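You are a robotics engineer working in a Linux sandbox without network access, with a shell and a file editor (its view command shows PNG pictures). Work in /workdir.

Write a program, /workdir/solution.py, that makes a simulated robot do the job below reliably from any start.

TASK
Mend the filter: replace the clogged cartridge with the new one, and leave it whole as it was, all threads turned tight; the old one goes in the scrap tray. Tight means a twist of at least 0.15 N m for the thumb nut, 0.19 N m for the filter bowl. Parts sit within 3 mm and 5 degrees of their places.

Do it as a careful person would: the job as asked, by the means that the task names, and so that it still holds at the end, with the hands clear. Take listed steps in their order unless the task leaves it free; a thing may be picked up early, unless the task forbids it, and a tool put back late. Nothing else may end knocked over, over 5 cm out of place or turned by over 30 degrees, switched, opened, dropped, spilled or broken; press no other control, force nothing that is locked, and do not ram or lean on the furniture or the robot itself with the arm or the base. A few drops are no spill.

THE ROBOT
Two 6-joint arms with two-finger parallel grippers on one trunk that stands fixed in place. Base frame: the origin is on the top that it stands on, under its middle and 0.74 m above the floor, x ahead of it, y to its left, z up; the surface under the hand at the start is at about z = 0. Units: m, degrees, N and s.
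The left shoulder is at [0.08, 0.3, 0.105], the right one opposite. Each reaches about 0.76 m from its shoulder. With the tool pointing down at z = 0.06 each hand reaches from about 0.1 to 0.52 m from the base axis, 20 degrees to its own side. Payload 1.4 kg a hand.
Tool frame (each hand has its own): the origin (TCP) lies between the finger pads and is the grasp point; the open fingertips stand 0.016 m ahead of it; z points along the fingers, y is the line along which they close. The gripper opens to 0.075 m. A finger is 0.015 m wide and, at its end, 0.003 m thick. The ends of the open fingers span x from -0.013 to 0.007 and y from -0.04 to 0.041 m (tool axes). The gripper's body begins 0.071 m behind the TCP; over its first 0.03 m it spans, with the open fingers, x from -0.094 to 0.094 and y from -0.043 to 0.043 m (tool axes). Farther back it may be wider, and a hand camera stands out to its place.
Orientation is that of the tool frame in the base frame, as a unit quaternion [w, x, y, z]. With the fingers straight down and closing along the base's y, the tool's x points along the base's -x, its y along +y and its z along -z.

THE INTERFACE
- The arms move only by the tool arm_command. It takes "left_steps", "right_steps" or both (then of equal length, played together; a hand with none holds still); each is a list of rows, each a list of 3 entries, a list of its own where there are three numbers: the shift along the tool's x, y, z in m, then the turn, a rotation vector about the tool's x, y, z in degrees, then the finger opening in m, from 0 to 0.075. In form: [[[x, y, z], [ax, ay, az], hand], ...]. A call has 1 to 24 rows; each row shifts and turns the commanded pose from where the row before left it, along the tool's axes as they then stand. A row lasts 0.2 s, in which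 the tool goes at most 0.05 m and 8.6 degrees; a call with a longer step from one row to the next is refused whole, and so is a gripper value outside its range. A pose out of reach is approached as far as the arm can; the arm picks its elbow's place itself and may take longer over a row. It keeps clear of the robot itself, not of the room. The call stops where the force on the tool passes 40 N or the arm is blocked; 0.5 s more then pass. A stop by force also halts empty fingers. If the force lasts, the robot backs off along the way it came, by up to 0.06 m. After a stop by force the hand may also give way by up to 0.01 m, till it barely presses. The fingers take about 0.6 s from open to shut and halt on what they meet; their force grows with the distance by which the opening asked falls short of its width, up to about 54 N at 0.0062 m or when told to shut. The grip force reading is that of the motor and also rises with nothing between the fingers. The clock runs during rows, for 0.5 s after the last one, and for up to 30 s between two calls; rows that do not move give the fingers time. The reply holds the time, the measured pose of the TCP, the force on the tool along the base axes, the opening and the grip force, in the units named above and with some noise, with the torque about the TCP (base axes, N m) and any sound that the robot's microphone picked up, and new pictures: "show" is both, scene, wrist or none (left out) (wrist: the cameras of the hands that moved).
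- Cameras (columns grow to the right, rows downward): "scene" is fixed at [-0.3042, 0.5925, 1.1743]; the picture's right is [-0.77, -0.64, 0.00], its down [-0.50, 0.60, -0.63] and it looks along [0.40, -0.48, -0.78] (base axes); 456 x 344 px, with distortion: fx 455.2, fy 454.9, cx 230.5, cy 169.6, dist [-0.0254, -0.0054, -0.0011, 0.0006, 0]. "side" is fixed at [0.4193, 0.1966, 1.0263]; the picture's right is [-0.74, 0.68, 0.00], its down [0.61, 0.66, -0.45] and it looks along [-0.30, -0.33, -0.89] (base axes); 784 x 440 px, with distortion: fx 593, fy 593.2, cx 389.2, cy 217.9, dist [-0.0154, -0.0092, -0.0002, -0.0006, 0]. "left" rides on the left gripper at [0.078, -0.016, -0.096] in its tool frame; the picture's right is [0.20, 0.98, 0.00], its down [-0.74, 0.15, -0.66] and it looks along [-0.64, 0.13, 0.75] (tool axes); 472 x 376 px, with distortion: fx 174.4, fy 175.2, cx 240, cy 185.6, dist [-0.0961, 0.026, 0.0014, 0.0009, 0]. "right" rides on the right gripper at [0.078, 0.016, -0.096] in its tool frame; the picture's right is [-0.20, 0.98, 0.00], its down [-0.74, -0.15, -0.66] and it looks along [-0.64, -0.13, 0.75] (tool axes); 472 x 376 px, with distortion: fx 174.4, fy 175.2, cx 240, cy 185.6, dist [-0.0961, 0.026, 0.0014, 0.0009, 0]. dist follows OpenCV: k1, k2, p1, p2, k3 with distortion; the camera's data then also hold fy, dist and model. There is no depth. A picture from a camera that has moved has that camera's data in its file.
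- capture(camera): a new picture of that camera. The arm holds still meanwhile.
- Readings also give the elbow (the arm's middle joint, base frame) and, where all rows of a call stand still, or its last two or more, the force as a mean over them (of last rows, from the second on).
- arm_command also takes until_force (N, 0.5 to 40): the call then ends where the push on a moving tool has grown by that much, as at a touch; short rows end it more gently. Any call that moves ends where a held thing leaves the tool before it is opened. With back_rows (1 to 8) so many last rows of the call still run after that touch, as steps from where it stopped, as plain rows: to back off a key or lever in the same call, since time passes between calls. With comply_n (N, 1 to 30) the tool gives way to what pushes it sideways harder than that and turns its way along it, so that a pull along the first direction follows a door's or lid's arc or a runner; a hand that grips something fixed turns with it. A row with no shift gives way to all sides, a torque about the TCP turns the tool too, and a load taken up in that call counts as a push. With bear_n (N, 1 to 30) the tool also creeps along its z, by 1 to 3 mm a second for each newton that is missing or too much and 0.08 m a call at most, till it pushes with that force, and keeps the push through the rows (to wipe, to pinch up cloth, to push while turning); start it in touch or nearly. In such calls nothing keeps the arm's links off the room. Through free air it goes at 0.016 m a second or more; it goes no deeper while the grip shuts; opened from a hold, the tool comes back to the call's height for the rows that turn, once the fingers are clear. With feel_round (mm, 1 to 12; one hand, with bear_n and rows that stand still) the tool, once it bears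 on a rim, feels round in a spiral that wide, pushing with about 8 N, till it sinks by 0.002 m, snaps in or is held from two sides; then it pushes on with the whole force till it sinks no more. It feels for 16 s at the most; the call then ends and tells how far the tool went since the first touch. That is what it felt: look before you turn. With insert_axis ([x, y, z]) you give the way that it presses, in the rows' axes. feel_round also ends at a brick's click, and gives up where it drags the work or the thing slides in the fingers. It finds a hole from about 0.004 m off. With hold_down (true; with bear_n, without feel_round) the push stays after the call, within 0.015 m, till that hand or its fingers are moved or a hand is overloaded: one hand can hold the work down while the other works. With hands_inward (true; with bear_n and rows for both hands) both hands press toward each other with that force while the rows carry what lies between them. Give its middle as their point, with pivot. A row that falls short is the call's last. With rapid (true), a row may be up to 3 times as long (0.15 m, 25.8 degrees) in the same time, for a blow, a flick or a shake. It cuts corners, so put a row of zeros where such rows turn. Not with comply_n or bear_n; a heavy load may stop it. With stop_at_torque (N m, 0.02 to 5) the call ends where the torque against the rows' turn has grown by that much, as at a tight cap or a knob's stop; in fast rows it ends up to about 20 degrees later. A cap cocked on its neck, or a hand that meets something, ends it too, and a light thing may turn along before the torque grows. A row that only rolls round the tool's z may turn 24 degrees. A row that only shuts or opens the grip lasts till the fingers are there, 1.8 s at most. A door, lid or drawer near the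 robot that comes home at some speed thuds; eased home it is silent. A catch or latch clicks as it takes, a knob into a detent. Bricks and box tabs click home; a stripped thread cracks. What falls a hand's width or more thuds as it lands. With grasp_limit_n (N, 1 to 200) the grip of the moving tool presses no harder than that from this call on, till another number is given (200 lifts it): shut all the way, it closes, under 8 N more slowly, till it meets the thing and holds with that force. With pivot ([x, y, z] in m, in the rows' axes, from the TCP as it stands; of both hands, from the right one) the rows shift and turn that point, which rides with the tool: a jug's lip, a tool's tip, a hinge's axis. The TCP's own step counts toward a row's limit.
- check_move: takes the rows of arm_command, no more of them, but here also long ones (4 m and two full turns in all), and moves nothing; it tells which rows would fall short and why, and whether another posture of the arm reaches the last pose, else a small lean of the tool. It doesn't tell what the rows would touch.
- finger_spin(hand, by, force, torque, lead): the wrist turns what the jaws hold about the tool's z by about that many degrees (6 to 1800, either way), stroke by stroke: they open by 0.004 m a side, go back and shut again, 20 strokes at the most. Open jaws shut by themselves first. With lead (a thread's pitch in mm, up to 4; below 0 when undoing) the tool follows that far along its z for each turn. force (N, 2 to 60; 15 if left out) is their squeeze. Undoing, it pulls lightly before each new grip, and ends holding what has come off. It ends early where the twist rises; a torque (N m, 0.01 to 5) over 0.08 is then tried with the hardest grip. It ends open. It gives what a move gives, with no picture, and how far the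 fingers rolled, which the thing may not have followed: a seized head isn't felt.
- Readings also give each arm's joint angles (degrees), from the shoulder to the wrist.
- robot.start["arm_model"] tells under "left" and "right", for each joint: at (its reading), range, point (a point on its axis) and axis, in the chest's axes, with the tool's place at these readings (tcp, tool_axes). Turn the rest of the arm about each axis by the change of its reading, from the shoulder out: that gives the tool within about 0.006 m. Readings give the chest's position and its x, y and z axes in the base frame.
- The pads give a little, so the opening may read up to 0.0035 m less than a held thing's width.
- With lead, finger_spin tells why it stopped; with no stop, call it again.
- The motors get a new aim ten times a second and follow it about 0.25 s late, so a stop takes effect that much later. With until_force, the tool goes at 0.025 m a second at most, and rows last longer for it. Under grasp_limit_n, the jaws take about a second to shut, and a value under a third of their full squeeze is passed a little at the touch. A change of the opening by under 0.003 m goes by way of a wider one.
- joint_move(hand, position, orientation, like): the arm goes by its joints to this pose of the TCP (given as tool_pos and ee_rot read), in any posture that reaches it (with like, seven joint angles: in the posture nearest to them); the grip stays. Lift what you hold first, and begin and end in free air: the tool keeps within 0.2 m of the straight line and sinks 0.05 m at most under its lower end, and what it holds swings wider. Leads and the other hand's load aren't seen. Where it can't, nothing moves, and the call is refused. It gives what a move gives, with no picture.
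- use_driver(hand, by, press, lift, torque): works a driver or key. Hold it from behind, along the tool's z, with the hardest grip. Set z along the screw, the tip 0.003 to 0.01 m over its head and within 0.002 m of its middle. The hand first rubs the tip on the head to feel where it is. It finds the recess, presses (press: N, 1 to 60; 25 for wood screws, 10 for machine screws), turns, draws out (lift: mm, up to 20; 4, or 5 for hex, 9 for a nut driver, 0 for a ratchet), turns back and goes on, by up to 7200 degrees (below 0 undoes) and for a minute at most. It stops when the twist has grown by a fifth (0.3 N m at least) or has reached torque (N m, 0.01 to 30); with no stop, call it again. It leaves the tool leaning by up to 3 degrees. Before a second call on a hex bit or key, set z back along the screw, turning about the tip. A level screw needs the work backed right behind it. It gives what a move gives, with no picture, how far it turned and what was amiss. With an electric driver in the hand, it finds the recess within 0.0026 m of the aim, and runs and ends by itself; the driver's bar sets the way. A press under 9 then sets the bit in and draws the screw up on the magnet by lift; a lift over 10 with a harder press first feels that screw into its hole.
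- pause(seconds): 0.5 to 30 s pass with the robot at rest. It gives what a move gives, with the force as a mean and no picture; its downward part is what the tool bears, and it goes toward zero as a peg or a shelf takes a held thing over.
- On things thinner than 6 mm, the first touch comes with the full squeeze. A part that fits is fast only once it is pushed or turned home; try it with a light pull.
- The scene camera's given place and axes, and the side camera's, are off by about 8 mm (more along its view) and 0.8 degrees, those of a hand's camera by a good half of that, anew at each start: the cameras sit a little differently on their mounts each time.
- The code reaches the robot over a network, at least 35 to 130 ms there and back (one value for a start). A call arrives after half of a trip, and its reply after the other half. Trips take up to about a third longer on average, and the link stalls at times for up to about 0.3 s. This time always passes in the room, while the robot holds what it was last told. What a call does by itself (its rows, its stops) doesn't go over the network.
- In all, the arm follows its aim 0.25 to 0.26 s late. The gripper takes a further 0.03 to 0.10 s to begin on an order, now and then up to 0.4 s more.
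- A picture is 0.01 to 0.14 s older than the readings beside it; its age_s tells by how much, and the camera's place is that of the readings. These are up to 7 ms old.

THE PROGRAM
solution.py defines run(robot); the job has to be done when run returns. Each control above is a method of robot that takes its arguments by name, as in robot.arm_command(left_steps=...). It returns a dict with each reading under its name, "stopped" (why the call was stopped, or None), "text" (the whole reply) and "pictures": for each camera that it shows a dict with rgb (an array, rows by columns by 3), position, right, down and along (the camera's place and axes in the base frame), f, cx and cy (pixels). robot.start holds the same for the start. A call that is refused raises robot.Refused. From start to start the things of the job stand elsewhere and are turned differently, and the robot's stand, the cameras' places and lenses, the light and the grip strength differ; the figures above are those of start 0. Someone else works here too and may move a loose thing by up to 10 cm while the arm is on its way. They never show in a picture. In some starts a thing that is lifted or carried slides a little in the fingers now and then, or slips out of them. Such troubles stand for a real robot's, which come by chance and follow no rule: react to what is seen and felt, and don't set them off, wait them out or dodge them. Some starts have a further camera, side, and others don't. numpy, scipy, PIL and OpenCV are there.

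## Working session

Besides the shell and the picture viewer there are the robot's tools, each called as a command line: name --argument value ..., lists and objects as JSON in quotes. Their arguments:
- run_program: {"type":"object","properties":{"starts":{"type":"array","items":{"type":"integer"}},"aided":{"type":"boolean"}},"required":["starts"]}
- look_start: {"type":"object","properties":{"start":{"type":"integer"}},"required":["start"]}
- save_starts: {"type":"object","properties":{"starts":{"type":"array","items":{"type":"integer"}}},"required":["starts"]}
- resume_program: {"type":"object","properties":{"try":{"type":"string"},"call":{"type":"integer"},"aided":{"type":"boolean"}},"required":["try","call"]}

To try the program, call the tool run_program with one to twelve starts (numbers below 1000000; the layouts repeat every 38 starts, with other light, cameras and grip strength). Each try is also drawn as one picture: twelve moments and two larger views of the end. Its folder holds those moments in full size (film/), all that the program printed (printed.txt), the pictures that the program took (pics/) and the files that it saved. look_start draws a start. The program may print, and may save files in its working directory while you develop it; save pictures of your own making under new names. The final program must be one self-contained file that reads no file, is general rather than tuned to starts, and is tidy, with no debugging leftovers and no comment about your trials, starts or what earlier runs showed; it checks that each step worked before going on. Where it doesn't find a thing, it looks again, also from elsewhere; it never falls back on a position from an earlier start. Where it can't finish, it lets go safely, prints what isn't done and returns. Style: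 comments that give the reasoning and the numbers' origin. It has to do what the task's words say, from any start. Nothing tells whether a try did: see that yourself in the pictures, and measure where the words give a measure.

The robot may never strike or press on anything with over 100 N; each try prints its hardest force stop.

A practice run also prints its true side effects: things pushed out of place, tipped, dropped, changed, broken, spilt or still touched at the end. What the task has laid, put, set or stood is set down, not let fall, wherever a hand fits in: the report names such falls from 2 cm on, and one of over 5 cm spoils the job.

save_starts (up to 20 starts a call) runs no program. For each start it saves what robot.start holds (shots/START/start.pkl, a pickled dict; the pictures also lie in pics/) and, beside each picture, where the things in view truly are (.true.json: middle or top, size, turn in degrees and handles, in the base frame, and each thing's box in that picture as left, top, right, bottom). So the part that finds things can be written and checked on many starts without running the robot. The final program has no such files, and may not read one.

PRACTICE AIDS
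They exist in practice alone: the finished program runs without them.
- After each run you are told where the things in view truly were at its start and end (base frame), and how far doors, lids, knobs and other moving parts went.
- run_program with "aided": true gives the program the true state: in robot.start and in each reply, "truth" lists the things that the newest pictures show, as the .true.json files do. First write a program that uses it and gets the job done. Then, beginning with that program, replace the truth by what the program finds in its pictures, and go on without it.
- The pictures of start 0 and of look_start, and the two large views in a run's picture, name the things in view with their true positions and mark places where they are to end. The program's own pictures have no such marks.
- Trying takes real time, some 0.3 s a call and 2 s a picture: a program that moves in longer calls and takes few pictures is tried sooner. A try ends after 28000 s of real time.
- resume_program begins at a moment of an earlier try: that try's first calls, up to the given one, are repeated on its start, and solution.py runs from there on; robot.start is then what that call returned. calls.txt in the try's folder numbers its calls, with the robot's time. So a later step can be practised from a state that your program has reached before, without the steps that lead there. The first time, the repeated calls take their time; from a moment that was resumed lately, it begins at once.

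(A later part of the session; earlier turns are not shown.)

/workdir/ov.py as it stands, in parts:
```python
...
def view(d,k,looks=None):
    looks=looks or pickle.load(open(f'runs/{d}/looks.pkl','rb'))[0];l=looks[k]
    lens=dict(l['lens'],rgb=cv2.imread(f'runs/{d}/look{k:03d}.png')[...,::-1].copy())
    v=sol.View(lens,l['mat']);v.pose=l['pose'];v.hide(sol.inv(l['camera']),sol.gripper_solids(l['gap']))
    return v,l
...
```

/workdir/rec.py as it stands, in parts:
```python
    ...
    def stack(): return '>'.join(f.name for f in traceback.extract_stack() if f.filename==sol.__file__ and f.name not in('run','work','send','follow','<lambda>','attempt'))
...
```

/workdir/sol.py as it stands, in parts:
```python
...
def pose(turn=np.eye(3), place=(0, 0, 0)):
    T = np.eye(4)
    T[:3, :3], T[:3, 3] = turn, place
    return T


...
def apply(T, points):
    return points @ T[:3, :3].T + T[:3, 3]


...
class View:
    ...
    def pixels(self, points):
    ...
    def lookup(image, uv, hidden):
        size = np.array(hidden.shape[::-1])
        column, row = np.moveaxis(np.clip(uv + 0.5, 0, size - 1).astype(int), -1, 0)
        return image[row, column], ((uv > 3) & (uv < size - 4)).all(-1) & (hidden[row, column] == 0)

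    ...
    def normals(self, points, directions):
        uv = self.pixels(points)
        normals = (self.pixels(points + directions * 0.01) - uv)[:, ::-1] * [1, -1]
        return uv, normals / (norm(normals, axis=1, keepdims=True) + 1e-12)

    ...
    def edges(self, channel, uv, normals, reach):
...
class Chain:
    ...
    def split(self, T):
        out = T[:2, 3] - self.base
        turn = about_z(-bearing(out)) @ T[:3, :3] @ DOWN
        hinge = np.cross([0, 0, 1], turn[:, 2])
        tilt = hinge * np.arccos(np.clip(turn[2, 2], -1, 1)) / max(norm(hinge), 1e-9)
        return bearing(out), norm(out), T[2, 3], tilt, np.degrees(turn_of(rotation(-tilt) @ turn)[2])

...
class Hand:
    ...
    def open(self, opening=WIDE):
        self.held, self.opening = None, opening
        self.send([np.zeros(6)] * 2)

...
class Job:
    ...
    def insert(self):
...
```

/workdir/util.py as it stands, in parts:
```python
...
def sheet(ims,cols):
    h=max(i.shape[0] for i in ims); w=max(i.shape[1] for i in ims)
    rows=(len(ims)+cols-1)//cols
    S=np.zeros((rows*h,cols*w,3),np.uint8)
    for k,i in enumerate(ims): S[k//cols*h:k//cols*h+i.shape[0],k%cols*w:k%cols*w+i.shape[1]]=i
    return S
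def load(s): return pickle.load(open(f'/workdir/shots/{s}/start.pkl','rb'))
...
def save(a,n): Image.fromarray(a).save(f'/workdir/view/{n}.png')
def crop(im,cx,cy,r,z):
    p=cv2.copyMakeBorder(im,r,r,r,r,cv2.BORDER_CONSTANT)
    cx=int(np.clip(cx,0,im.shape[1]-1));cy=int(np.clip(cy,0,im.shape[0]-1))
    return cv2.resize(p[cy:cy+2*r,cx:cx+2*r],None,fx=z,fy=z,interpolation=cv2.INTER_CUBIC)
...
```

```bash
cd /workdir && cat rec.py && cat wrap_solution.py && cat tr.sh && cat ov.py && cat q3.py && cat util.py
```

```text
"""dev wrapper: logs every call of sol.py with truth; checkpoints at every look"""
import sys,pickle,time,traceback,os,numpy as np,cv2,io
cv2.setNumThreads(1)
np.set_printoptions(suppress=True,precision=1,linewidth=250)
SHORT={'thumb nut':('nut',.007),'filter bowl':('bowl',.042),'cartridge':('new',.022),'clogged cartridge':('old',.022)}
def dump(job,robot):
    class P(pickle.Pickler):
        def persistent_id(s,o):
            if o is robot: return 'robot'
            if o is job.table.cells: return 'cells'
            if isinstance(o,dict) and 'pictures' in o and 'clock' in o: return 'reply'
    b=io.BytesIO();P(b).dump(job);import zlib;return zlib.compress(b.getvalue(),1)
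def undump(sol,data,robot):
    import zlib
    class U(pickle.Unpickler):
        def persistent_load(s,i): return {'robot':robot,'cells':sol.Table().cells,'reply':robot.start}[i]
    return U(io.BytesIO(zlib.decompress(data))).load()
def wrap(sol,robot,main=None,resume=None,job=None,F0=None):
    out=open('trace.txt','w');looks=[];truth={}
    def say(*a): print(*a,file=out,flush=True)
    def stack(): return '>'.join(f.name for f in traceback.extract_stack() if f.filename==sol.__file__ and f.name not in('run','work','send','follow','<lambda>','attempt'))
    if resume:
        l=pickle.load(open(f'/workdir/runs/{resume[0]}/looks.pkl','rb'))[0][resume[1]]
        job=undump(sol,l['job'],robot);F0=l['F0']
    job=job or sol.Job(robot);sol.say=say
    def tell(T): return ' '.join('%s %s y%.0f t%.1f'%(SHORT[t['name']][0],np.array(np.array(t['centre'])-F0-[0,0,SHORT[t['name']][1]])*1000,t['yaw'],t.get('tilt',0)) for t in T if t['name'] in SHORT)
    sol.tell=tell
    send0=sol.Hand.send
    def send(h,rows,**o):
        try: return send0(h,rows,**o)
        finally:
            r=h.reply;e=sol.untwist(sol.inv(h.aim)@h.reading);p=h.point()-job.belief.axis(0)
            say(f"{r['clock']:.1f} {h.side[0]} {stack()} n{len(rows)} p",p*1000,'sp%.0f'%h.spin(),'lag',(h.reading-h.aim)[:3,3]*1000,'%.1f'%np.degrees(e[5]),'F',np.round(r[h.side+'_contact_force']).astype(int),'tz %.2f'%h.torque,'op %.1f'%(h.gap*1000),'%.0f'%r[h.side+'_grip_force'],r['stopped'] or '',[l for l in r['text'].split('\n') if not l.startswith(('left','right','chest','clock','truth','stopped'))] or '')
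    sol.Hand.send=send
    fit0=sol.View.fit;fits=[]
    def fit(v,*a,**k):
        f=fit0(v,*a,**k);fits.append((stack().split('>')[-1],f));return f
    sol.View.fit=fit
    if F0 is None:
        F0=[t for t in robot.start.get('truth') or [] if t['name']=='filter bowl']
        F0=np.r_[F0[0]['centre'][:2],0] if F0 else None
    look0=sol.Job.look
    def look(j,h,*a,**kw):
        fits.clear();g0=h.grip;v=look0(j,h,*a,**kw);k=len(looks)
        cv2.imwrite(f'look{k:03d}.png',v.lens['rgb'][...,::-1])
        T=h.reply.get('truth') or []
        looks.append(dict(stack=stack(),side=h.side,clock=h.reply['clock'],lens={a:b for a,b in v.lens.items() if a!='rgb'},pose=v.pose,tool=h.tool(),camera=h.camera,mat=h.mat,gap=h.gap,held=h.held and h.held.name,grip=h.grip,grip0=g0,state=j.belief.state.copy(),truth=T,F0=F0,fixed=v.fixed,point=h.point(),reading=h.reading,job=dump(j,robot)))
        say('   LOOK',k,'fixed' if v.fixed else 'NOFIX',' '.join('%s:%.2f/%d'%(n[:2],f.quality,f.count) for n,f in fits),'p',(h.point()-j.belief.axis(0))*1000,'held' if h.held else '',np.r_[sol.inv(h.grip)[:3,3]*1000,np.degrees(np.arcsin(sol.inv(h.grip)[0,2]))] if h.held else '')
        if F0 is not None and T: say('      truth',tell(T))
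        return v
    sol.Job.look=look
    sight0=sol.Job.sight
    def sight(j,view,part,*a):
        fits.clear();f=sight0(j,view,part,*a)
        say('   SIGHT',part.name,f and (f[1][:3,3]-j.belief.axis(0))*1000,['%.2f'%x.quality for n,x in fits]);return f
    sol.Job.sight=sight
    t0=time.process_time()
    try: (main or sol.Job.work)(job)
    except Exception as e:
        say(traceback.format_exc());print('EXC',repr(e)[:200],'>'.join(f.name for f in traceback.extract_tb(e.__traceback__))[-150:])
    say('state',job.belief.state[:2]*1000,np.degrees(job.belief.state[2:9]),np.degrees(job.belief.state[15:21]))
    print('cpu %.0f clock %.0f looks %d'%(time.process_time()-t0,max(h.reply['clock'] for h in job.hands),len(looks)))
    pickle.dump((looks,np.packbits(job.table.bare),np.packbits(job.table.low)),open('looks.pkl','wb'))
import sys;sys.path.insert(0,'/workdir')
import sol,rec
def run(robot): rec.wrap(sol,robot)
#!/bin/bash
# tr.sh run n : last n lines before the traceback
sed '/^Traceback/,$d' runs/$1/trace.txt | grep -v '>snap n1' | tail -${2:-20} | cut -c1-${3:-170}
import pickle,numpy as np,sys,cv2
sys.path.insert(0,'.');import sol
def view(d,k,looks=None):
    looks=looks or pickle.load(open(f'runs/{d}/looks.pkl','rb'))[0];l=looks[k]
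    lens=dict(l['lens'],rgb=cv2.imread(f'runs/{d}/look{k:03d}.png')[...,::-1].copy())
    v=sol.View(lens,l['mat']);v.pose=l['pose'];v.hide(sol.inv(l['camera']),sol.gripper_solids(l['gap']))
    return v,l
def draw(v,items,S=3):
    im=cv2.resize(v.lens['rgb'][...,::-1],None,fx=S,fy=S,interpolation=cv2.INTER_CUBIC)
    for T,solids,c in items:
        for s in solids:
            p=v.outline(sol.apply(sol.inv(v.pose)@T,s),3)[0]
            for u in v.pixels(p): cv2.circle(im,tuple(np.int32(((u+.5)*S-.5)*16)),8,c,-1,cv2.LINE_AA,4)
    return im
if __name__=='__main__':
    d=sys.argv[1];ims=[];job=None
    for k in sys.argv[2:]:
        v,l=view(d,int(k));F=sol.Belief().filter_pose(l['state'])
        it=[(F,[s for s,c in sol.FILTER if c],(0,255,0))]
        if l['held']:
            r,h={'bowl':(.0275,.012),'thumb nut':(.0133,.014)}.get(l['held'],(.0149,.044))
            it.append((l['tool']@sol.inv(l['grip']),[sol.cylinder(r,0,h)],(0,255,255)))
        ims.append(draw(v,it)[150:950,250:1150])
    while len(ims)%2 and len(ims)>1: ims.append(0*ims[0])
    cv2.imwrite('view/ov.png',np.vstack([np.hstack(ims[i:i+2]) for i in range(0,len(ims),2)]))
import pickle,numpy as np,sys,glob
sys.path.insert(0,'.');import sol,rec
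from sol import *
np.set_printoptions(suppress=True,precision=1,linewidth=200)
N={'bowl':('filter bowl',.042),'thumb nut':('thumb nut',.007),'new cartridge':('cartridge',.022),'clogged cartridge':('clogged cartridge',.022)}
for d in sorted(glob.glob('runs/%s_*'%sys.argv[1])):
    looks=pickle.load(open(d+'/looks.pkl','rb'))[0];out={}
    for k,l in enumerate(looks):
        if l['held'] and l['F0'] is not None:
            n,h=N[l['held']];t=[t for t in l['truth'] if t['name']==n]
            if not t: continue
            t=t[0];T=l['tool']@inv(l['grip']);c=apply(T,np.array([0,0,h]))-[*l['state'][:2],0]
            e=l['tool'][:3,:3].T@(c-(np.array(t['centre'])-l['F0']))*1000
            ct=l['tool'][:3,:3].T@(np.array(t['centre'])-l['F0']+[*l['state'][:2],0]-l['tool'][:3,3])*1000
            out.setdefault(l['held'][:3],[]).append('%d:(%.0f,%.0f|%.0f,%.0f t%.0f/%.0f)'%(k,ct[0],ct[2],e[0],e[2],t.get('tilt',0),np.degrees(np.arccos(min(1,T[2,2])))))
    print(d[9:])
    for n,o in out.items(): print('   ',n,' '.join(o))
import pickle,json,numpy as np,cv2
from PIL import Image
def sheet(ims,cols):
    h=max(i.shape[0] for i in ims); w=max(i.shape[1] for i in ims)
    rows=(len(ims)+cols-1)//cols
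    S=np.zeros((rows*h,cols*w,3),np.uint8)
    for k,i in enumerate(ims): S[k//cols*h:k//cols*h+i.shape[0],k%cols*w:k%cols*w+i.shape[1]]=i
    return S
def load(s): return pickle.load(open(f'/workdir/shots/{s}/start.pkl','rb'))
def truth(s,c=None):
    T={}
    for cc in ([c] if c else ['left','right','scene','side']):
        try:
            for t in json.load(open(f'/workdir/shots/{s}/pics/000_{cc}.true.json'))['things']: T[t['name']]=t
        except FileNotFoundError: pass
    return T
def save(a,n): Image.fromarray(a).save(f'/workdir/view/{n}.png')
def crop(im,cx,cy,r,z):
    p=cv2.copyMakeBorder(im,r,r,r,r,cv2.BORDER_CONSTANT)
    cx=int(np.clip(cx,0,im.shape[1]-1));cy=int(np.clip(cy,0,im.shape[0]-1))
    return cv2.resize(p[cy:cy+2*r,cx:cx+2*r],None,fx=z,fy=z,interpolation=cv2.INTER_CUBIC)
def project(c,P):
    P=np.asarray(P,float)-c['position']
    x=P@c['right'];y=P@c['down'];z=P@c['along']
    z=np.where(z<1e-4,1e-4,z);x=x/z;y=y/z
    k1,k2,p1,p2,k3=c['dist'];r2=x*x+y*y;k=1+r2*(k1+r2*(k2+r2*k3))
    return np.stack([c['f']*(x*k+2*p1*x*y+p2*(r2+2*x*x))+c['cx'],c['fy']*(y*k+p1*(r2+2*y*y)+2*p2*x*y)+c['cy']],-1)
def rect(c,ctr,z,half,res):
    g=np.arange(-half,half,res)+res/2
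    X,Y=np.meshgrid(-g,-g,indexing='ij')
    uv=project(c,np.stack([X+ctr[0],Y+ctr[1],X*0+z],-1)).astype(np.float32)
    return cv2.remap(c['rgb'],uv[...,0],uv[...,1],cv2.INTER_CUBIC)
```

View /workdir/start0/pics/000_side.png

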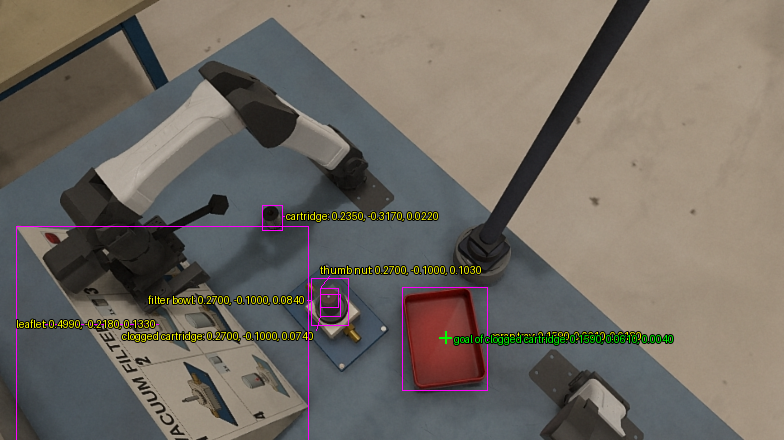

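```bash
cd /workdir && ls runs | tail -30; ls runs/022_start8 | head -30; grep -n "SIGHT bowl\|LOOK" runs/022_start8/trace.txt | tail -30 | cut -c1-200
```

```text
014_start30
014_start31
014_start36
014_start37
014_start4
014_start5
014_start6
014_start9
015_start0
015_start4
016_start0
017_start0
018_start0
019_start0
020_start0
021_start0
022_start1
022_start10
022_start2
022_start21
022_start3
022_start36
022_start4
022_start5
022_start6
022_start7
022_start8
022_start9
023_start5
024_start9
calls.txt
film
film.png
look000.png
look001.png
look002.png
look003.png
look004.png
look005.png
look006.png
look007.png
look008.png
look009.png
look010.png
look011.png
look012.png
look013.png
look014.png
look015.png
look016.png
look017.png
look018.png
look019.png
look020.png
look021.png
look022.png
look023.png
look024.png
look025.png
look026.png
351:   LOOK 25 fixed fi:0.79/88 p [-64.7 185.2  18.8]  
358:   LOOK 26 fixed fi:0.78/64 p [-63.5 185.3   2.7]  
366:   LOOK 27 NOFIX fi:0.62/35 fe:1.00/29 fe:1.00/30 fe:1.00/30 fe:0.06/40 fe:0.15/40 p [-65.  187.2  26.9] held [-0.5 -0.  18.5  0.8]
375:   LOOK 28 fixed fi:0.86/310 fe:0.83/30 fe:0.83/30 fe:0.04/33 fe:0.13/35 fe:0.14/40 p [  1.5   0.5 117.2] held [-0.7  0.  18.8  1.1]
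381:   LOOK 29 fixed fi:0.84/309 fe:0.86/29 fe:0.88/30 fe:0.09/34 fe:0.11/35 fe:0.08/39 p [ -1.   -0.1 118.1] held [-0.9  0.1 18.9  1.4]
386:   LOOK 30 fixed fi:0.88/314 fe:0.85/29 fe:0.85/30 fe:0.85/30 fe:0.12/35 fe:0.07/39 p [  0.1   0.8 117.9] held [-1.1  0.1 19.2  1.8]
478:   LOOK 31 fixed fi:0.91/370 fe:1.00/31 fe:1.00/31 fe:1.00/31 fe:0.08/37 fe:0.15/43 p [-0.6 -0.5 95.4] held [ 0.3  0.2 22.3 -0.8]
484:   LOOK 32 fixed fi:0.90/337 p [ -0.1  -1.1 116.9]  
492:   LOOK 33 fixed fi:0.92/178 p [-150.4   84.1  139.1]  
494:   SIGHT bowl [-148.7   82.9   -0. ] ['0.51', '0.16']
498:   LOOK 34 fixed fi:0.90/175 p [-149.4   80.8   58.2]  
500:   SIGHT bowl None ['0.49']
505:   LOOK 35 fixed fi:0.91/181 p [-149.2   79.9  139.9]  
507:   SIGHT bowl None ['0.44', '0.23']
512:   LOOK 36 fixed fi:0.94/151 p [-78.1 185.9 202.9]  
514:   SIGHT bowl [-148.3   82.7    0. ] ['0.65', '0.14', '0.35', '0.32']
520:   LOOK 37 fixed fi:0.90/180 p [-150.    81.4  139.1]  
522:   SIGHT bowl None ['0.45', '0.32']
527:   LOOK 38 fixed fi:0.93/148 p [-78.  185.3 203.3]  
529:   SIGHT bowl [-148.4   82.7    0. ] ['0.66', '0.28', '0.38', '0.39']
535:   LOOK 39 fixed fi:0.91/181 p [-149.1   83.   139.3]  
537:   SIGHT bowl None ['0.45', '0.15']
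542:   LOOK 40 fixed fi:0.95/150 p [-77.6 186.  204.1]  
544:   SIGHT bowl [-148.5   82.6    0. ] ['0.66', '0.35', '0.36', '0.37']
550:   LOOK 41 fixed fi:0.91/180 p [-150.    82.7  139.1]  
552:   SIGHT bowl None ['0.45', '0.21', '0.22']
557:   LOOK 42 fixed fi:0.94/151 p [-78.5 185.9 204.4]  
559:   SIGHT bowl [-148.3   82.7    0. ] ['0.62', '0.28', '0.53', '0.21']
565:   LOOK 43 fixed fi:0.90/178 p [-150.4   83.5  139. ]  
567:   SIGHT bowl None ['0.47', '0.27']
```

```bash
cd /workdir && cat > q7.py <<'E'
import sys,pickle,numpy as np,cv2
sys.path.insert(0,'.');import sol,ov
from sol import *
ims=[]
for a in sys.argv[1:]:
    d,k=a.split(':');v,l=ov.view(d,int(k))
    t=[t for t in l['truth'] if t['name']=='filter bowl'][0]
    c=np.array(t['centre'])-l['F0']+[*l['state'][:2],0]
    u=v.pixels(apply(inv(v.pose),c));r=int(0.055*175/norm(c-v.pose[:3,3]))+15
    import util
    im=util.crop(v.lens['rgb'],u[0],u[1],r,1);im=cv2.resize(im,(400,400),interpolation=cv2.INTER_CUBIC)
    ims.append(np.uint8(np.clip(im*1.5,0,255)))
util.save(util.sheet(ims,4),'ov')
E
python q7.py 022_start8:33 022_start8:34 022_start8:36 022_start8:7 022_start8:8 022_start1:33 022_start1:34 022_start1:35 022_start1:36 022_start1:37 022_start1:38 022_start1:39; grep -n "LOOK" runs/022_start1/trace.txt | tail -12 | cut -c1-180
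```

```text
389:   LOOK 29 fixed fi:0.75/465 fe:1.00/30 fe:1.00/29 fe:1.00/29 fe:0.04/36 fe:0.07/42 p [-120.9 -107.5   22.5] held [ 0.6  0.1 19.9 -0.2]
399:   LOOK 30 fixed fi:0.83/309 fe:1.00/30 fe:1.00/29 fe:1.00/29 fe:0.14/38 fe:0.15/42 p [ -0.2   0.4 116.8] held [ 0.7  0.1 20.1 -0.3]
493:   LOOK 31 fixed fi:0.91/364 fe:1.00/31 fe:1.00/31 fe:1.00/31 fe:0.13/36 fe:0.15/37 p [-0.2 -0.1 94.4] held [ 0.3  0.1 21.2 -0.6]
500:   LOOK 32 fixed fi:0.90/334 p [  0.1  -0.2 116.2]  
508:   LOOK 33 fixed fi:0.89/159 p [-140.5   64.3  141.7]  
514:   LOOK 34 fixed fi:0.85/168 p [-137.4   66.    58.9]  
520:   LOOK 35 NOFIX fi:0.44/148 fi:0.44/148 fi:0.44/148 fi:0.45/148 fi:0.44/148 fi:0.44/148 p [-138.2   67.1    3.2]  
530:   LOOK 36 NOFIX fi:1.00/12 fe:0.85/88 fe:0.59/88 fe:0.59/89 fe:0.54/88 fe:0.20/85 p [-139.5   65.9   32.3] held [ 0.8 -0.3 51.9 -0.6]
538:   LOOK 37 fixed fi:0.86/273 fe:0.81/89 fe:0.81/88 fe:0.57/88 fe:0.61/88 fe:0.17/86 p [ -0.5   0.4 118.3] held [ 1.1 -0.4 51.1 -0.9]
546:   LOOK 38 fixed fi:0.81/336 fe:0.66/88 fe:0.65/88 fe:0.48/89 fe:0.42/89 fe:0.38/87 p [-0.7  0.4 63.8] held [ 1.1 -0.4 51.6 -0.8]
605:   LOOK 39 fixed fi:0.81/359 fe:0.66/90 fe:0.45/90 fe:0.47/89 fe:0.50/88 fe:0.42/86 p [ 0.4  0.5 44.6] held [ 2.9 -0.7 53.1 -2.9]
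611:   LOOK 40 fixed fi:0.87/312 p [ 0.4 -0.8 97.6]  
```

View /workdir/view/ov.png

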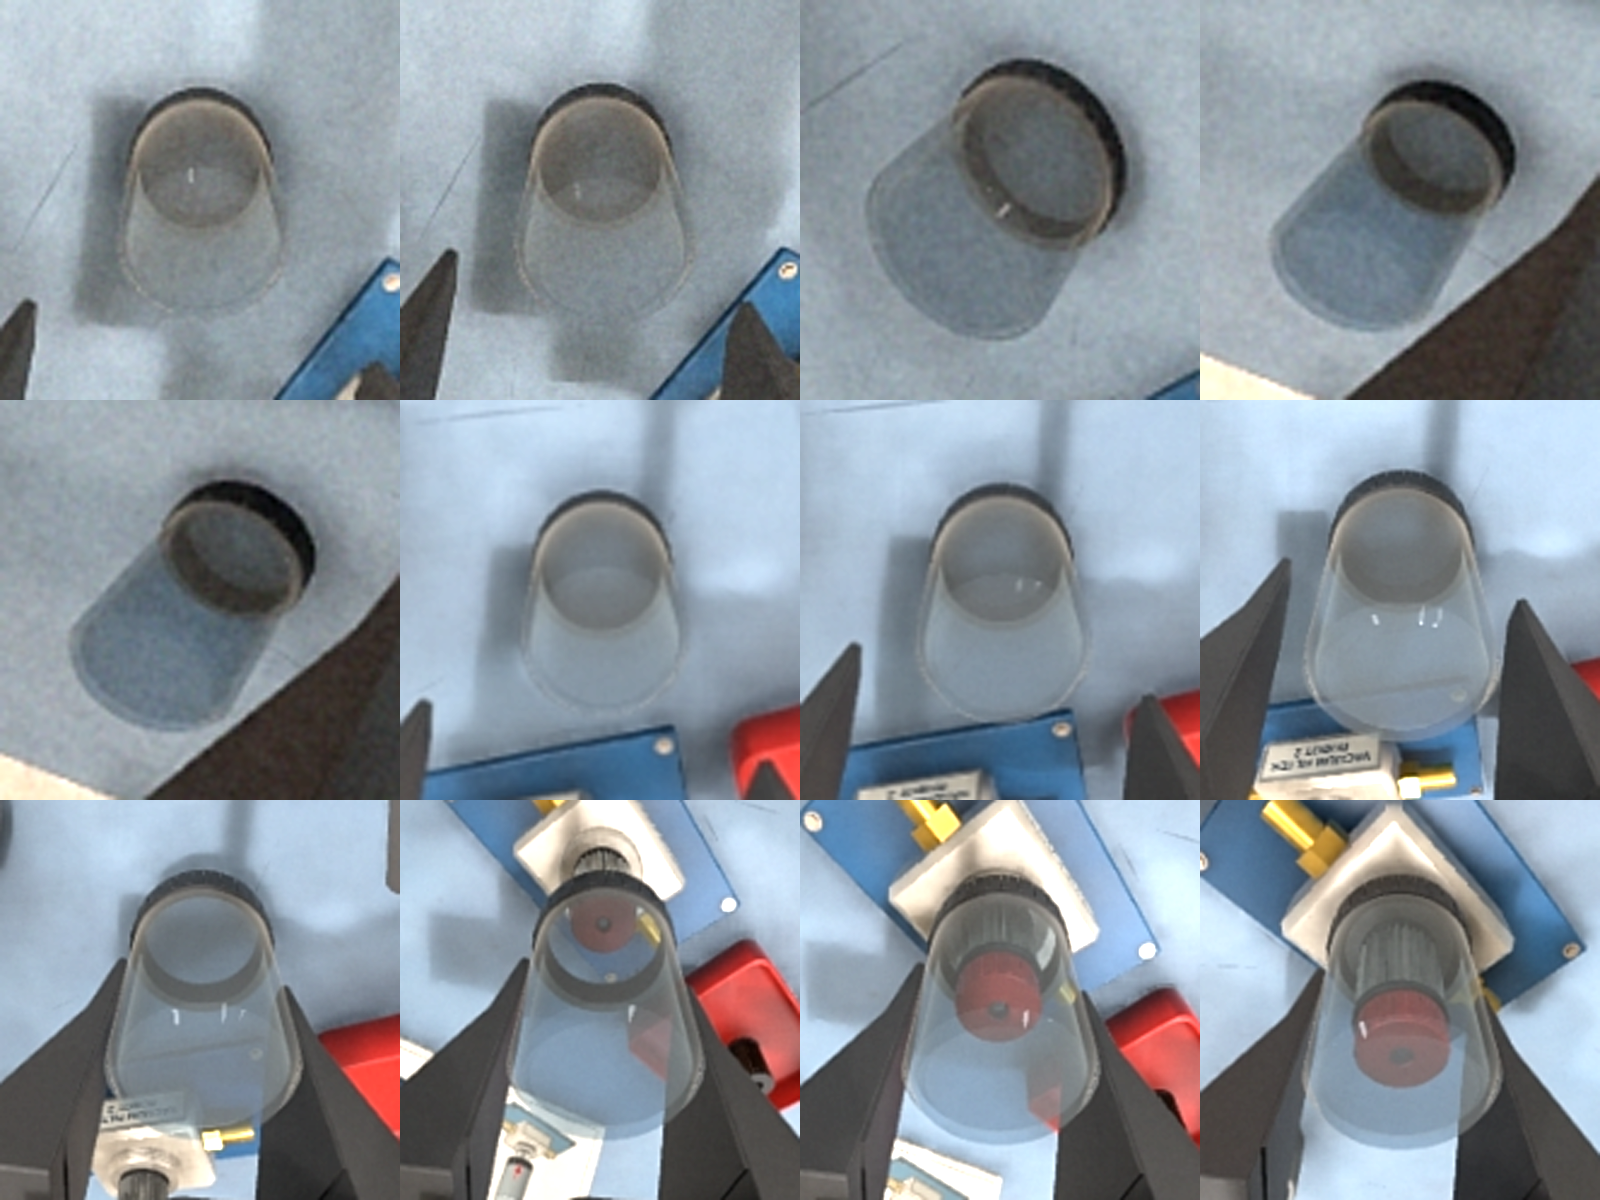

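```bash
cd /workdir && cat > q8.py <<'E'
import sys,pickle,numpy as np,cv2,glob
sys.path.insert(0,'.');import sol,ov
from sol import *
np.set_printoptions(suppress=True,precision=1,linewidth=200)
# rectified radial profiles of bowl standing on the table, by azimuth from the camera direction
rows=[]
for d in sorted(glob.glob('runs/022_*')):
    looks=pickle.load(open(d+'/looks.pkl','rb'))[0]
    for k,l in enumerate(looks):
        t=[t for t in l['truth'] if t['name']=='filter bowl']
        if not t or not l['fixed'] or t[0].get('tilt',0)>2: continue
        c=np.array(t[0]['centre'])-l['F0']+[*l['state'][:2],0]-[0,0,.042]
        if norm(c-l['pose'][:3,3])>0.2 or abs(c[2]-.042)<.008: continue
        if l['held'] not in (None,'bowl'): continue
        v,_=ov.view(d[5:],k,looks)
        w=v.pose[:3,3]-c;az=np.arctan2(w[1],w[0]);out=[]
        for z,r0,angs in((0,.0285,(-60,-30,0,30,60)),(.012,.024,(120,150,180,210,240))):
            for a in angs:
                aa=az+np.radians(a+np.linspace(-10,10,7));rs=r0+np.arange(-.005,.00501,.0001)
                P=np.stack([rs[:,None]*np.cos(aa),rs[:,None]*np.sin(aa),z+0*rs[:,None]*aa],-1)+c
                uv=np.float32(v.pixels(apply(inv(v.pose),P)))
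                p=cv2.remap(v.channel['dark'],uv[...,0],uv[...,1],cv2.INTER_CUBIC).mean(1)
                f=p[:-14]-p[14:];out.append((rs[7:-7][f.argmax()]*1000,f.max()))
        o=np.array(out);rows.append(o)
        if len(rows)%3==0: print(d[9:],k,'H' if l['held'] else ' ','el %.0f'%np.degrees(np.arctan2(w[2],norm(w[:2]))),o[:,0],o[[2,7],1])
print(np.median(rows,0).T)
E
python q8.py
```

```text
start1 37 H el 61 [29.2 29.5 29.3 28.1 27.  22.5 27.  27.6 27.2 24.5] [44.  12.9]
start10 32   el 63 [29.9 29.3 28.6 27.5 26.7 22.5 23.4 24.  26.6 25.8] [20.5  8.9]
start10 35 H el 62 [27.2 27.  28.5 26.1 26.3 24.9 22.3 20.5 21.8 25.9] [39.   1.4]
start3 19   el 42 [24.2 24.2 24.2 24.2 24.2 19.7 19.7 19.7 19.7 19.7] [0. 0.]
start4 5 H el 60 [27.3 27.7 28.1 28.  27.8 28.3 28.3 24.6 24.7 24. ] [48.2  9.8]
start4 26   el 60 [24.2 24.2 24.2 32.2 32.  19.7 19.7 19.7 19.7 19.7] [0. 0.]
start4 36 H el 61 [28.4 28.8 29.1 28.5 27.8 27.7 28.1 27.9 28.2 24. ] [24.6 17. ]
start6 6 H el 60 [29.2 28.1 27.2 26.  25.1 23.2 25.1 26.8 27.5 27.3] [30.6  7.5]
start6 37 H el 60 [27.3 27.  25.8 25.5 25.4 28.3 26.2 27.5 27.6 26.3] [15.7  5.8]
start6 40 H el 60 [26.8 26.4 32.5 25.6 25.9 24.6 27.6 25.3 19.9 26.1] [33.5 -0.1]
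[[27.3 27.7 28.5 27.1 27.  24.1 25.2 25.3 26.4 25. ]
 [37.7 34.7 27.6 28.3 25.6 13.   7.5  7.4  7.5 11.7]]
```

```bash
cd /workdir && cat > q8.py <<'E'
import sys,pickle,numpy as np,cv2,glob
sys.path.insert(0,'.');import sol,ov
from sol import *
from scipy.optimize import least_squares
np.set_printoptions(suppress=True,precision=1,linewidth=200)
rows=[];ims=[]
for d in sorted(glob.glob('runs/022_*')):
    looks=pickle.load(open(d+'/looks.pkl','rb'))[0]
    for k,l in enumerate(looks):
        t=[t for t in l['truth'] if t['name']=='filter bowl']
        if not t or t[0].get('tilt',0)>1 or l['held'] or 'pick' not in l['stack']: continue
        c=np.array(t[0]['centre'])-l['F0']+[*l['state'][:2],0]-[0,0,.042]
        if norm(c-l['pose'][:3,3])>0.3 or abs(c[2])>.003 or norm(c-l['point'])>.2: continue
        v,_=ov.view(d[5:],k,looks)
        w=v.pose[:3,3]-c;az=np.arctan2(w[1],w[0]);I=inv(v.pose)
        a1=az+np.radians(np.linspace(-85,85,35));a2=az+np.radians(np.linspace(125,235,18))
        def pts(x,e=0):
            a=np.r_[a1,a2]+e;r=np.r_[0*a1+x[2],0*a2+x[3]];z=np.r_[0*a1,0*a2+.012]
            return apply(I,np.c_[r*np.cos(a)+x[0],r*np.sin(a)+x[1],z]+c*[1,1,0])
        x=np.array([0,0,.028,.0245])
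        if not v.lookup(v.hidden,v.pixels(pts(x)),v.hidden)[1].all(): continue
        for reach in (4,3,2,2):
            P=pts(x);uv,n=v.normals(P,pts(x,.01)-P);n*=np.sign(((uv-uv.mean(0))*n).sum(1))[:,None]
            e,s=v.edges('dark',uv,n,reach)
            f=lambda x:((v.pixels(pts(x/1000))-e)*n).sum(1)*np.clip(s/8,0,1)
            r=least_squares(f,x*1000,loss='cauchy',f_scale=.5);x=r.x/1000
        rows.append(np.r_[x*1000,np.median(s[:35]),np.median(s[35:]),np.median(abs(r.fun[:35]))*10,np.median(abs(r.fun[35:]))*10])
        print(d[9:],k,'el %.0f d %.0f'%(np.degrees(np.arctan2(w[2],norm(w[:2]))),norm(w)*1000),rows[-1]) if len(rows)%2 else 0
print(np.median(rows,0),np.std(rows,0))
E
python q8.py
```

```text
start1 33 el 72 d 272 [ 0.8 -0.2 28.8 22.6 42.7 11.8  1.1  0.9]
start1 35 el 62 d 180 [-1.4 -0.2 27.9 24.2 48.1 10.3  1.3  1.1]
start10 31 el 69 d 220 [ 0.3  1.3 28.7 23.5 28.2  9.4  1.4  1.2]
start3 32 el 73 d 258 [ 1.4  0.4 29.2 22.3 38.5 12.1  1.3  1.2]
start3 34 el 63 d 168 [-1.4  0.2 28.  23.9 38.2  8.8  1.4  1.6]
start36 32 el 73 d 261 [ 0.7  2.8 29.7 22.  17.9 11.1  0.6  1.4]
start36 36 el 73 d 262 [ 0.7  2.7 29.6 22.1 19.  11.9  0.7  1. ]
start36 40 el 73 d 262 [ 0.7  2.8 29.7 21.9 17.7 10.7  0.8  0.6]
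start4 33 el 69 d 233 [-0.4  0.4 28.6 23.2 41.  12.5  1.5  0.8]
start5 23 el 51 d 270 [ 0.7 -0.5 27.6 25.  39.2  7.8  1.   0.8]
start6 34 el 68 d 216 [-0.9  1.5 28.5 23.5 24.3 10.5  1.9  0.7]
start8 25 el 37 d 218 [-1.2  0.8 27.8 27.1 48.3  9.1  0.9  2.3]
start8 34 el 69 d 223 [-0.3 -0.2 28.5 23.5 34.8 10.8  1.5  0.9]
start8 37 el 72 d 263 [ 0.  -0.9 29.1 22.9 35.2 11.5  1.9  0.8]
start8 41 el 72 d 263 [ 0.  -0.7 29.  22.9 33.3 10.1  1.8  1.6]
[ 0.1  0.5 29.  22.9 34.1 10.7  1.4  1.1] [0.7 1.3 0.6 1.1 9.3 1.3 0.4 0.4]
```

```bash
cd /workdir && python q3.py 022 | cut -c1-230; sed -n 1,60p runs/022_start1/trace.txt | cut -c1-150
```

```text
start1
    bow 5:(-2,14|3,-4 t6/6) 6:(-3,13|3,-4 t0/0) 36:(-2,13|2,-3 t0/1) 37:(-2,13|3,-3 t1/1) 38:(-1,13|1,-4 t1/0) 39:(1,14|-1,-3 t0/2)
    thu 10:(-1,11|1,2 t5/5) 11:(-0,13|0,0 t1/1) 29:(1,13|-0,-0 t1/1) 30:(1,10|-0,3 t1/0) 31:(0,13|-0,2 t0/1)
    clo 15:(2,16|1,-1 t0/1) 16:(2,17|1,-1 t1/0)
    new 23:(2,16|1,-1 t1/1) 24:(3,14|0,1 t1/0)
start10
    bow 5:(-1,14|2,-5 t6/4) 6:(-0,13|1,-6 t2/0) 33:(-1,12|2,-5 t0/2) 34:(0,10|0,-4 t1/0) 35:(1,11|-0,-4 t1/0) 36:(-2,14|2,-3 t0/1)
    thu 10:(-1,16|1,-1 t1/0) 11:(-0,16|0,-0 t1/1) 26:(-2,12|2,0 t0/0) 27:(0,11|-0,2 t0/0) 28:(-2,14|2,0 t0/1)
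    clo 15:(2,17|1,-0 t0/3) 16:(2,16|1,-0 t2/2)
    new 20:(1,17|1,0 t0/0) 21:(0,18|1,-1 t1/0)
start2
    bow 5:(1,13|0,-3 t9/8) 6:(1,14|-0,-6 t2/1)
    thu 10:(1,13|-1,4 t2/1) 11:(2,13|-1,3 t1/0)
    clo 15:(5,16|0,-0 t8/10) 16:(6,16|-1,-1 t2/1)
start21
start3
    bow 5:(-1,13|2,-3 t13/13) 6:(-1,15|2,-4 t2/1) 35:(-3,11|2,-2 t0/1) 36:(-0,13|-0,-5 t2/2) 37:(-1,13|0,-5 t1/0) 38:(0,13|0,-2 t0/0)
    thu 10:(2,13|-1,2 t2/4) 11:(1,13|-1,2 t1/0) 27:(-0,12|-1,1 t0/0) 28:(1,11|-2,2 t1/1) 29:(1,11|-2,2 t0/1) 30:(-3,12|2,-0 t0/1)
    clo 15:(2,18|1,-0 t0/1) 16:(2,18|1,-1 t0/1)
    new 20:(1,17|1,-0 t0/1) 21:(3,16|-0,1 t0/0) 22:(3,16|-0,1 t0/0)
start36
    bow 5:(2,16|-1,-3 t8/5) 6:(2,18|-1,-7 t3/0)
    thu 10:(-0,15|0,2 t0/0) 11:(-0,15|0,2 t0/0) 26:(-1,12|2,1 t0/1) 27:(1,11|-0,2 t1/1) 28:(-2,14|2,1 t0/1)
    clo 15:(2,17|-0,2 t2/5) 16:(2,17|1,1 t3/1)
    new 20:(2,16|0,0 t1/0) 21:(2,15|-0,1 t1/0)
start4
    bow 5:(-1,11|1,-3 t2/1) 6:(-0,10|1,-3 t2/0) 35:(-1,13|1,-3 t0/1) 36:(-2,12|2,-4 t0/0) 37:(-1,13|1,-4 t1/0) 38:(3,13|-2,0 t0/2)
    thu 10:(-1,13|1,1 t3/3) 11:(-1,12|0,2 t1/1) 27:(-1,13|1,-0 t0/0) 28:(-2,12|1,2 t1/1) 29:(-2,12|1,1 t2/1) 30:(-0,14|0,1 t0/1)
    clo 15:(1,19|2,-1 t0/1) 16:(2,19|1,-1 t0/1)
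    new 20:(-1,16|2,0 t0/1) 21:(1,16|1,-0 t1/0) 22:(0,16|1,-0 t1/0)
start5
    bow 5:(-0,11|1,-3 t9/8) 6:(-0,11|2,-3 t1/0)
    thu 10:(1,15|-1,0 t3/2) 11:(1,15|-0,1 t2/1)
    clo 15:(3,18|0,1 t0/1) 16:(2,18|1,1 t1/1)
start6
    bow 5:(-1,14|2,-4 t4/3) 6:(-1,14|2,-6 t1/0) 36:(-3,14|3,-5 t0/2) 37:(0,12|-0,-4 t2/0) 38:(-0,12|0,-4 t2/0) 39:(0,12|-0,-4 t2/0) 40:(0,12|-0,-4 t2/0) 41:(-0,13|1,-3 t0/1)
    thu 10:(-3,16|3,-3 t1/1) 11:(-2,15|1,-1 t1/1) 29:(0,13|-0,0 t0/0) 30:(2,11|-1,2 t0/0) 31:(-1,12|1,1 t0/1)
    clo 15:(1,14|2,1 t5/5) 16:(2,14|1,1 t0/0)
    new 20:(4,17|-1,-1 t0/1) 21:(3,15|-0,1 t1/0) 22:(3,15|-0,0 t1/0) 23:(3,15|0,1 t2/0) 24:(3,15|-0,0 t1/0)
start7
    bow 5:(1,15|0,-5 t4/2) 6:(1,15|0,-5 t3/0)
    thu 10:(1,12|-1,3 t1/0) 11:(0,12|-1,3 t1/0)
    clo 15:(3,20|1,1 t1/1) 16:(3,20|1,0 t2/0)
    new 20:(9,24|1,2 t0/1) 21:(11,27|-1,1 t2/1) 22:(12,27|-1,1 t4/0)
start8
    bow 5:(-2,13|3,-5 t3/3) 6:(-2,14|2,-5 t1/0)
    thu 10:(-1,15|1,-0 t0/0) 11:(-1,14|1,1 t1/0) 27:(-3,11|3,0 t0/0) 28:(-1,11|1,1 t1/1) 29:(-2,11|1,1 t1/0) 30:(-1,11|0,1 t1/1) 31:(-0,15|0,1 t0/1)
    clo 15:(2,16|1,-0 t1/1) 16:(1,17|1,-1 t0/0)
    new 20:(1,19|3,-1 t0/0) 21:(3,18|1,1 t0/1) 22:(2,18|1,-0 t1/0)
start9
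    bow 5:(-0,16|1,-6 t6/4)
1.1 l survey>retire>open n2 p [308.3 296.3 101.5] sp1 lag [ 0.1 -0.2  0. ] 0.0 F [-1  0  0] tz 0.01 op 75.1 0  
2.2 l survey>retire>rise>go n3 p [307.4 295.6 140.2] sp1 lag [-0.9 -0.7  0.2] 0.2 F [-2  1 -3] tz -0.04 op 75.1 0  
3.4 l survey>retire>go n3 p [262.7 297.1 184.1] sp0 lag [-1.4  0.2 -0.4] -0.3 F [1 1 2] tz 0.01 op 75.1 0  
5.2 l survey>retire>go n6 p [195.3 187.1 205.5] sp0 lag [ 1.7 -0.8  0.9] -0.2 F [ 2 -1  1] tz 0.06 op 75.1 0  
6.2 r survey>retire>open n2 p [ 397.6 -296.5  104.5] sp-1 lag [ 0.1  0.2 -0.1] -0.0 F [1 0 0] tz -0.02 op 75.1 0  
7.3 r survey>retire>rise>go n3 p [ 398.1 -296.2  137.2] sp-1 lag [ 0.6  0.2 -2.7] -0.1 F [-3  0 -3] tz -0.05 op 75.1 0  
9.1 r survey>retire>go n6 p [ 263.9 -298.1  185.7] sp-0 lag [-0.2 -0.1  1.2] 0.3 F [ 0  1 -2] tz -0.03 op 75.1 0  
10.9 r survey>retire>go n6 p [ 195.1 -187.2  204.2] sp-0 lag [ 1.6  0.9 -0.4] 0.3 F [ 0 -1 -1] tz 0.00 op 75.1 0  
11.7 l survey>go n1 p [195.3 187.2 205.3] sp0 lag [ 1.7 -0.7  0.7] -0.3 F [ 0 -1  1] tz 0.07 op 75.1 0  
12.4 l survey>snap n1 p [195.3 187.2 205.3] sp0 lag [ 1.7 -0.7  0.7] -0.3 F [0 0 1] tz -0.01 op 75.1 0  
13.3 r survey>go n1 p [ 195.2 -187.4  204.1] sp-0 lag [ 1.7  0.7 -0.5] 0.3 F [1 0 1] tz -0.03 op 75.1 0  
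14.0 r survey>snap n1 p [ 195.2 -187.4  204.1] sp-0 lag [ 1.7  0.7 -0.5] 0.3 F [0 0 0] tz -0.03 op 75.1 0  
16.5 l survey>go n7 p [  7.8 294.4 204.9] sp-0 lag [-0.8 -2.4  0.4] 0.7 F [3 0 4] tz 0.01 op 75.1 0  
17.3 l survey>look>snap n1 p [  7.8 294.4 204.8] sp0 lag [-0.9 -2.4  0.3] 0.5 F [1 0 1] tz -0.04 op 75.1 0  
   LOOK 0 fixed fi:1.00/120 p [  6.5 292.9 204.6]  
      truth new [117.  56.   0.] y2 t0.0 nut [ 0.  0. 96.] y-90 t0.0 bowl [ 0.  0. 42.] y-90 t0.0 old [ 0.  0. 52.] y-90 t0.0
19.5 r survey>go n7 p [   6.9 -393.3  204.3] sp0 lag [-1.1  1.  -0.3] -0.5 F [0 1 0] tz 0.00 op 75.1 0  
20.3 r survey>look>snap n1 p [   6.5 -394.1  204.4] sp0 lag [-1.5  0.2 -0.2] -0.3 F [ 0  1 -1] tz -0.03 op 75.1 0  
   LOOK 1 NOFIX fi:0.00/0 p [   6.5 -394.1  204.4]  
      truth new [117.  56.   0.] y2 t0.0 nut [ 0.  0. 96.] y-90 t0.0 bowl [ 0.  0. 42.] y-90 t0.0 old [ 0.  0. 52.] y-90 t0.0
   SIGHT new cartridge [117.1  55.7  -0. ] ['0.96', '0.13', '0.21', '0.33']
   SIGHT new cartridge None ['0.36', '0.13', '0.07', '0.26']
   SIGHT new cartridge [117.3  57.    0. ] ['0.93', '0.05', '0.10', '0.18']
   SIGHT new cartridge None ['0.30', '0.24', '0.03', '0.00']
   SIGHT new cartridge [120.   49.7   0. ] ['1.00', '0.30', '0.32', '0.25']
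   SIGHT new cartridge [113.5  62.7   0. ] ['0.94', '0.43', '0.29', '0.17']
22.6 l remove>unscrew>approach>open n2 p [  6.5 292.9 204.5] sp-0 lag [-0.9 -2.3  0.2] 0.5 F [1 0 1] tz -0.02 op 75.1 0  
23.7 l remove>unscrew>approach>travel>go n3 p [ 34.2 300.9 140.9] sp-0 lag [0.4 1.1 1. ] -0.1 F [ 1 -1  2] tz 0.05 op 75.1 0  
27.5 l remove>unscrew>approach>travel>go n16 p [-52.2  80.5 140.8] sp-49 lag [ 0.2 -1.6  0.9] -0.4 F [ 2 -3  3] tz -0.02 op 75.1 0  
29.5 l remove>unscrew>approach>travel>go n7 p [ -1.5   0.9 142.1] sp-100 lag [-1.5  1.   2.2] 0.1 F [ 0 -2  1] tz 0.03 op 75.1 0  
30.3 l remove>unscrew>approach>look>snap n1 p [ -0.9   1.5 142.2] sp-100 lag [-0.9  1.6  2.3] -0.1 F [0 0 0] tz 0.00 op 75.1 0  
   LOOK 2 fixed fi:0.85/297 p [ -1.7   0.4 142.3]  
      truth new [117.  56.   0.] y2 t0.0 nut [ 0.  0. 96.] y-90 t0.0 bowl [ 0.  0. 42.] y-90 t0.0 old [ 0.  0. 52.] y-90 t0.0
31.3 l remove>unscrew>approach>look>snap n1 p [ -1.7   0.4 142.3] sp-100 lag [-0.9  1.6  2.3] -0.1 F [-1  2 -1] tz -0.02 op 75.1 0  
   LOOK 3 fixed fi:0.86/298 p [ -1.6   0.3 142.3]  
      truth new [117.  56.   0.] y2 t0.0 nut [ 0.  0. 96.] y-90 t0.0 bowl [ 0.  0. 42.] y-90 t0.0 old [ 0.  0. 52.] y-90 t0.0
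32.2 l remove>unscrew>approach>hover>go n1 p [-1.1 -0.5 99.7] sp-100 lag [-0.8 -0.1  2.8] 0.0 F [ 0 -1  0] tz 0.00 op 75.1 0  
33.0 l remove>unscrew>approach>hover>settle n1 p [-0.7  0.4 96.8] sp-100 lag [-0.4  0.6 -0.1] 0.0 F [ 0 -1  1] tz 0.03 op 75.1 0  
33.8 l remove>unscrew>approach>hover>look>snap n1 p [-0.7  0.4 96.9] sp-100 lag [-0.4  0.6 -0.1] 0.0 F [0 1 0] tz 0.02 op 75.1 0  
   LOOK 4 fixed fi:0.85/304 p [-0.7  0.5 97. ]  
      truth new [117.  56.   0.] y2 t0.0 nut [ 0.  0. 96.] y-90 t0.0 bowl [ 0.  0. 42.] y-90 t0.0 old [ 0.  0. 52.] y-90 t0.0
35.5 l remove>unscrew>regrip>go n5 p [-0.5  0.2 41.8] sp-100 lag [-0.2  0.5 -0.1] 0.2 F [-1  0  1] tz 0.01 op 75.1 0  
37.2 l remove>unscrew>regrip>shut n2 p [ 0.5  0.4 41.5] sp-100 lag [ 0.4  0.5 -0.5] -0.1 F [ 1 -2  1] tz 0.03 op 51.7 34  
40.5 l remove>unscrew>roll n12 p [-2.  -1.1 42.1] sp99 lag [-1.9 -0.8 -0.9] 1.4 F [ 2 -2  2] tz -0.12 op 51.7 34  
41.6 l remove>unscrew>comes_off n3 p [-3.2  0.1 43. ] sp99 lag [ -2.7  -0.  -12.1] 1.1 F [ -5   6 -12] tz -0.14 op 51.7 34  
42.4 l remove>unscrew>comes_off n1 p [-1.5 -0.8 42.1] sp99 lag [-1.2 -0.6 -0.9] 1.1 F [ 0 -2  4] tz -0.02 op 51.7 34  
43.5 l remove>unscrew>open n2 p [-0.8 -0.2 42. ] sp100 lag [-0.8 -0.3 -1.1] 0.7 F [ 1 -1  1] tz -0.05 op 69.7 0  
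46.1 l remove>unscrew>roll n10 p [ 1.3  0.1 38.6] sp-100 lag [ 1.5  0.  -3.4] -0.4 F [ 2 -5  1] tz 0.06 op 69.7 0  
46.9 l remove>unscrew>regrip>go n1 p [ 1.5  0.6 39.9] sp-100 lag [ 1.5  0.6 -3.2] -0.3 F [ 1 -3  1] tz -0.01 op 69.7 0  
47.7 l remove>unscrew>regrip>settle n1 p [-0.1  0.7 40.6] sp-100 lag [-0.   0.5 -2.6] -0.2 F [ 0  0 -1] tz -0.03 op 69.7 0  
48.4 l remove>unscrew>regrip>settle n1 p [ 0.3  0.2 44.5] sp-100 lag [0.4 0.1 1.3] -0.2 F [ 0  0 -4] tz 0.03 op 69.7 0  
50.0 l remove>unscrew>regrip>shut n2 p [-0.   0.4 45.1] sp-100 lag [-0.1  0.2  1.9] -0.1 F [ 1 -2 -1] tz 0.06 op 51.5 33  
52.8 l remove>unscrew>roll n11 p [-1.8 -0.8 46.2] sp99 lag [-1.6 -1.   2. ] 1.2 F [ 3 -3  1] tz -0.10 op 51.5 32  
54.0 l remove>unscrew>comes_off n3 p [-2.9  0.6 46.6] sp99 lag [-2.6  0.1 -9.7] 1.2 F [ -3   4 -11] tz -0.07 op 51.5 32  
54.7 l remove>unscrew>comes_off n1 p [-2.3 -0.7 46. ] sp99 lag [-2.2 -1.1  1.8] 1.2 F [ 2 -1  3] tz -0.04 op 51.5 32  
55.9 l remove>unscrew>open n2 p [-2.3 -0.2 46.8] sp100 lag [-2.3 -0.5  2.6] 0.4 F [ 1  1 -1] tz -0.03 op 69.5 0  
58.5 l remove>unscrew>roll n10 p [-0.1  0.3 46.1] sp-100 lag [0.3 0.2 2.9] -0.2 F [ 1 -4  1] tz 0.09 op 69.5 0  
59.3 l remove>unscrew>regrip>go n1 p [-1.2 -0.4 46.1] sp-100 lag [-1.  -0.6  1.8] 0.0 F [1 0 0] tz -0.04 op 69.5 0  
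60.0 l remove>unscrew>regrip>settle n1 p [ 0.5  0.  46.1] sp-100 lag [ 0.3 -0.2  1.8] -0.0 F [ 0 -2  1] tz 0.00 op 69.5 0  
60.8 l remove>unscrew>regrip>settle n1 p [ 0.4  0.4 43.6] sp-100 lag [ 0.3  0.3 -0.6] -0.1 F [ 0 -2  1] tz -0.00 op 69.5 0  
```

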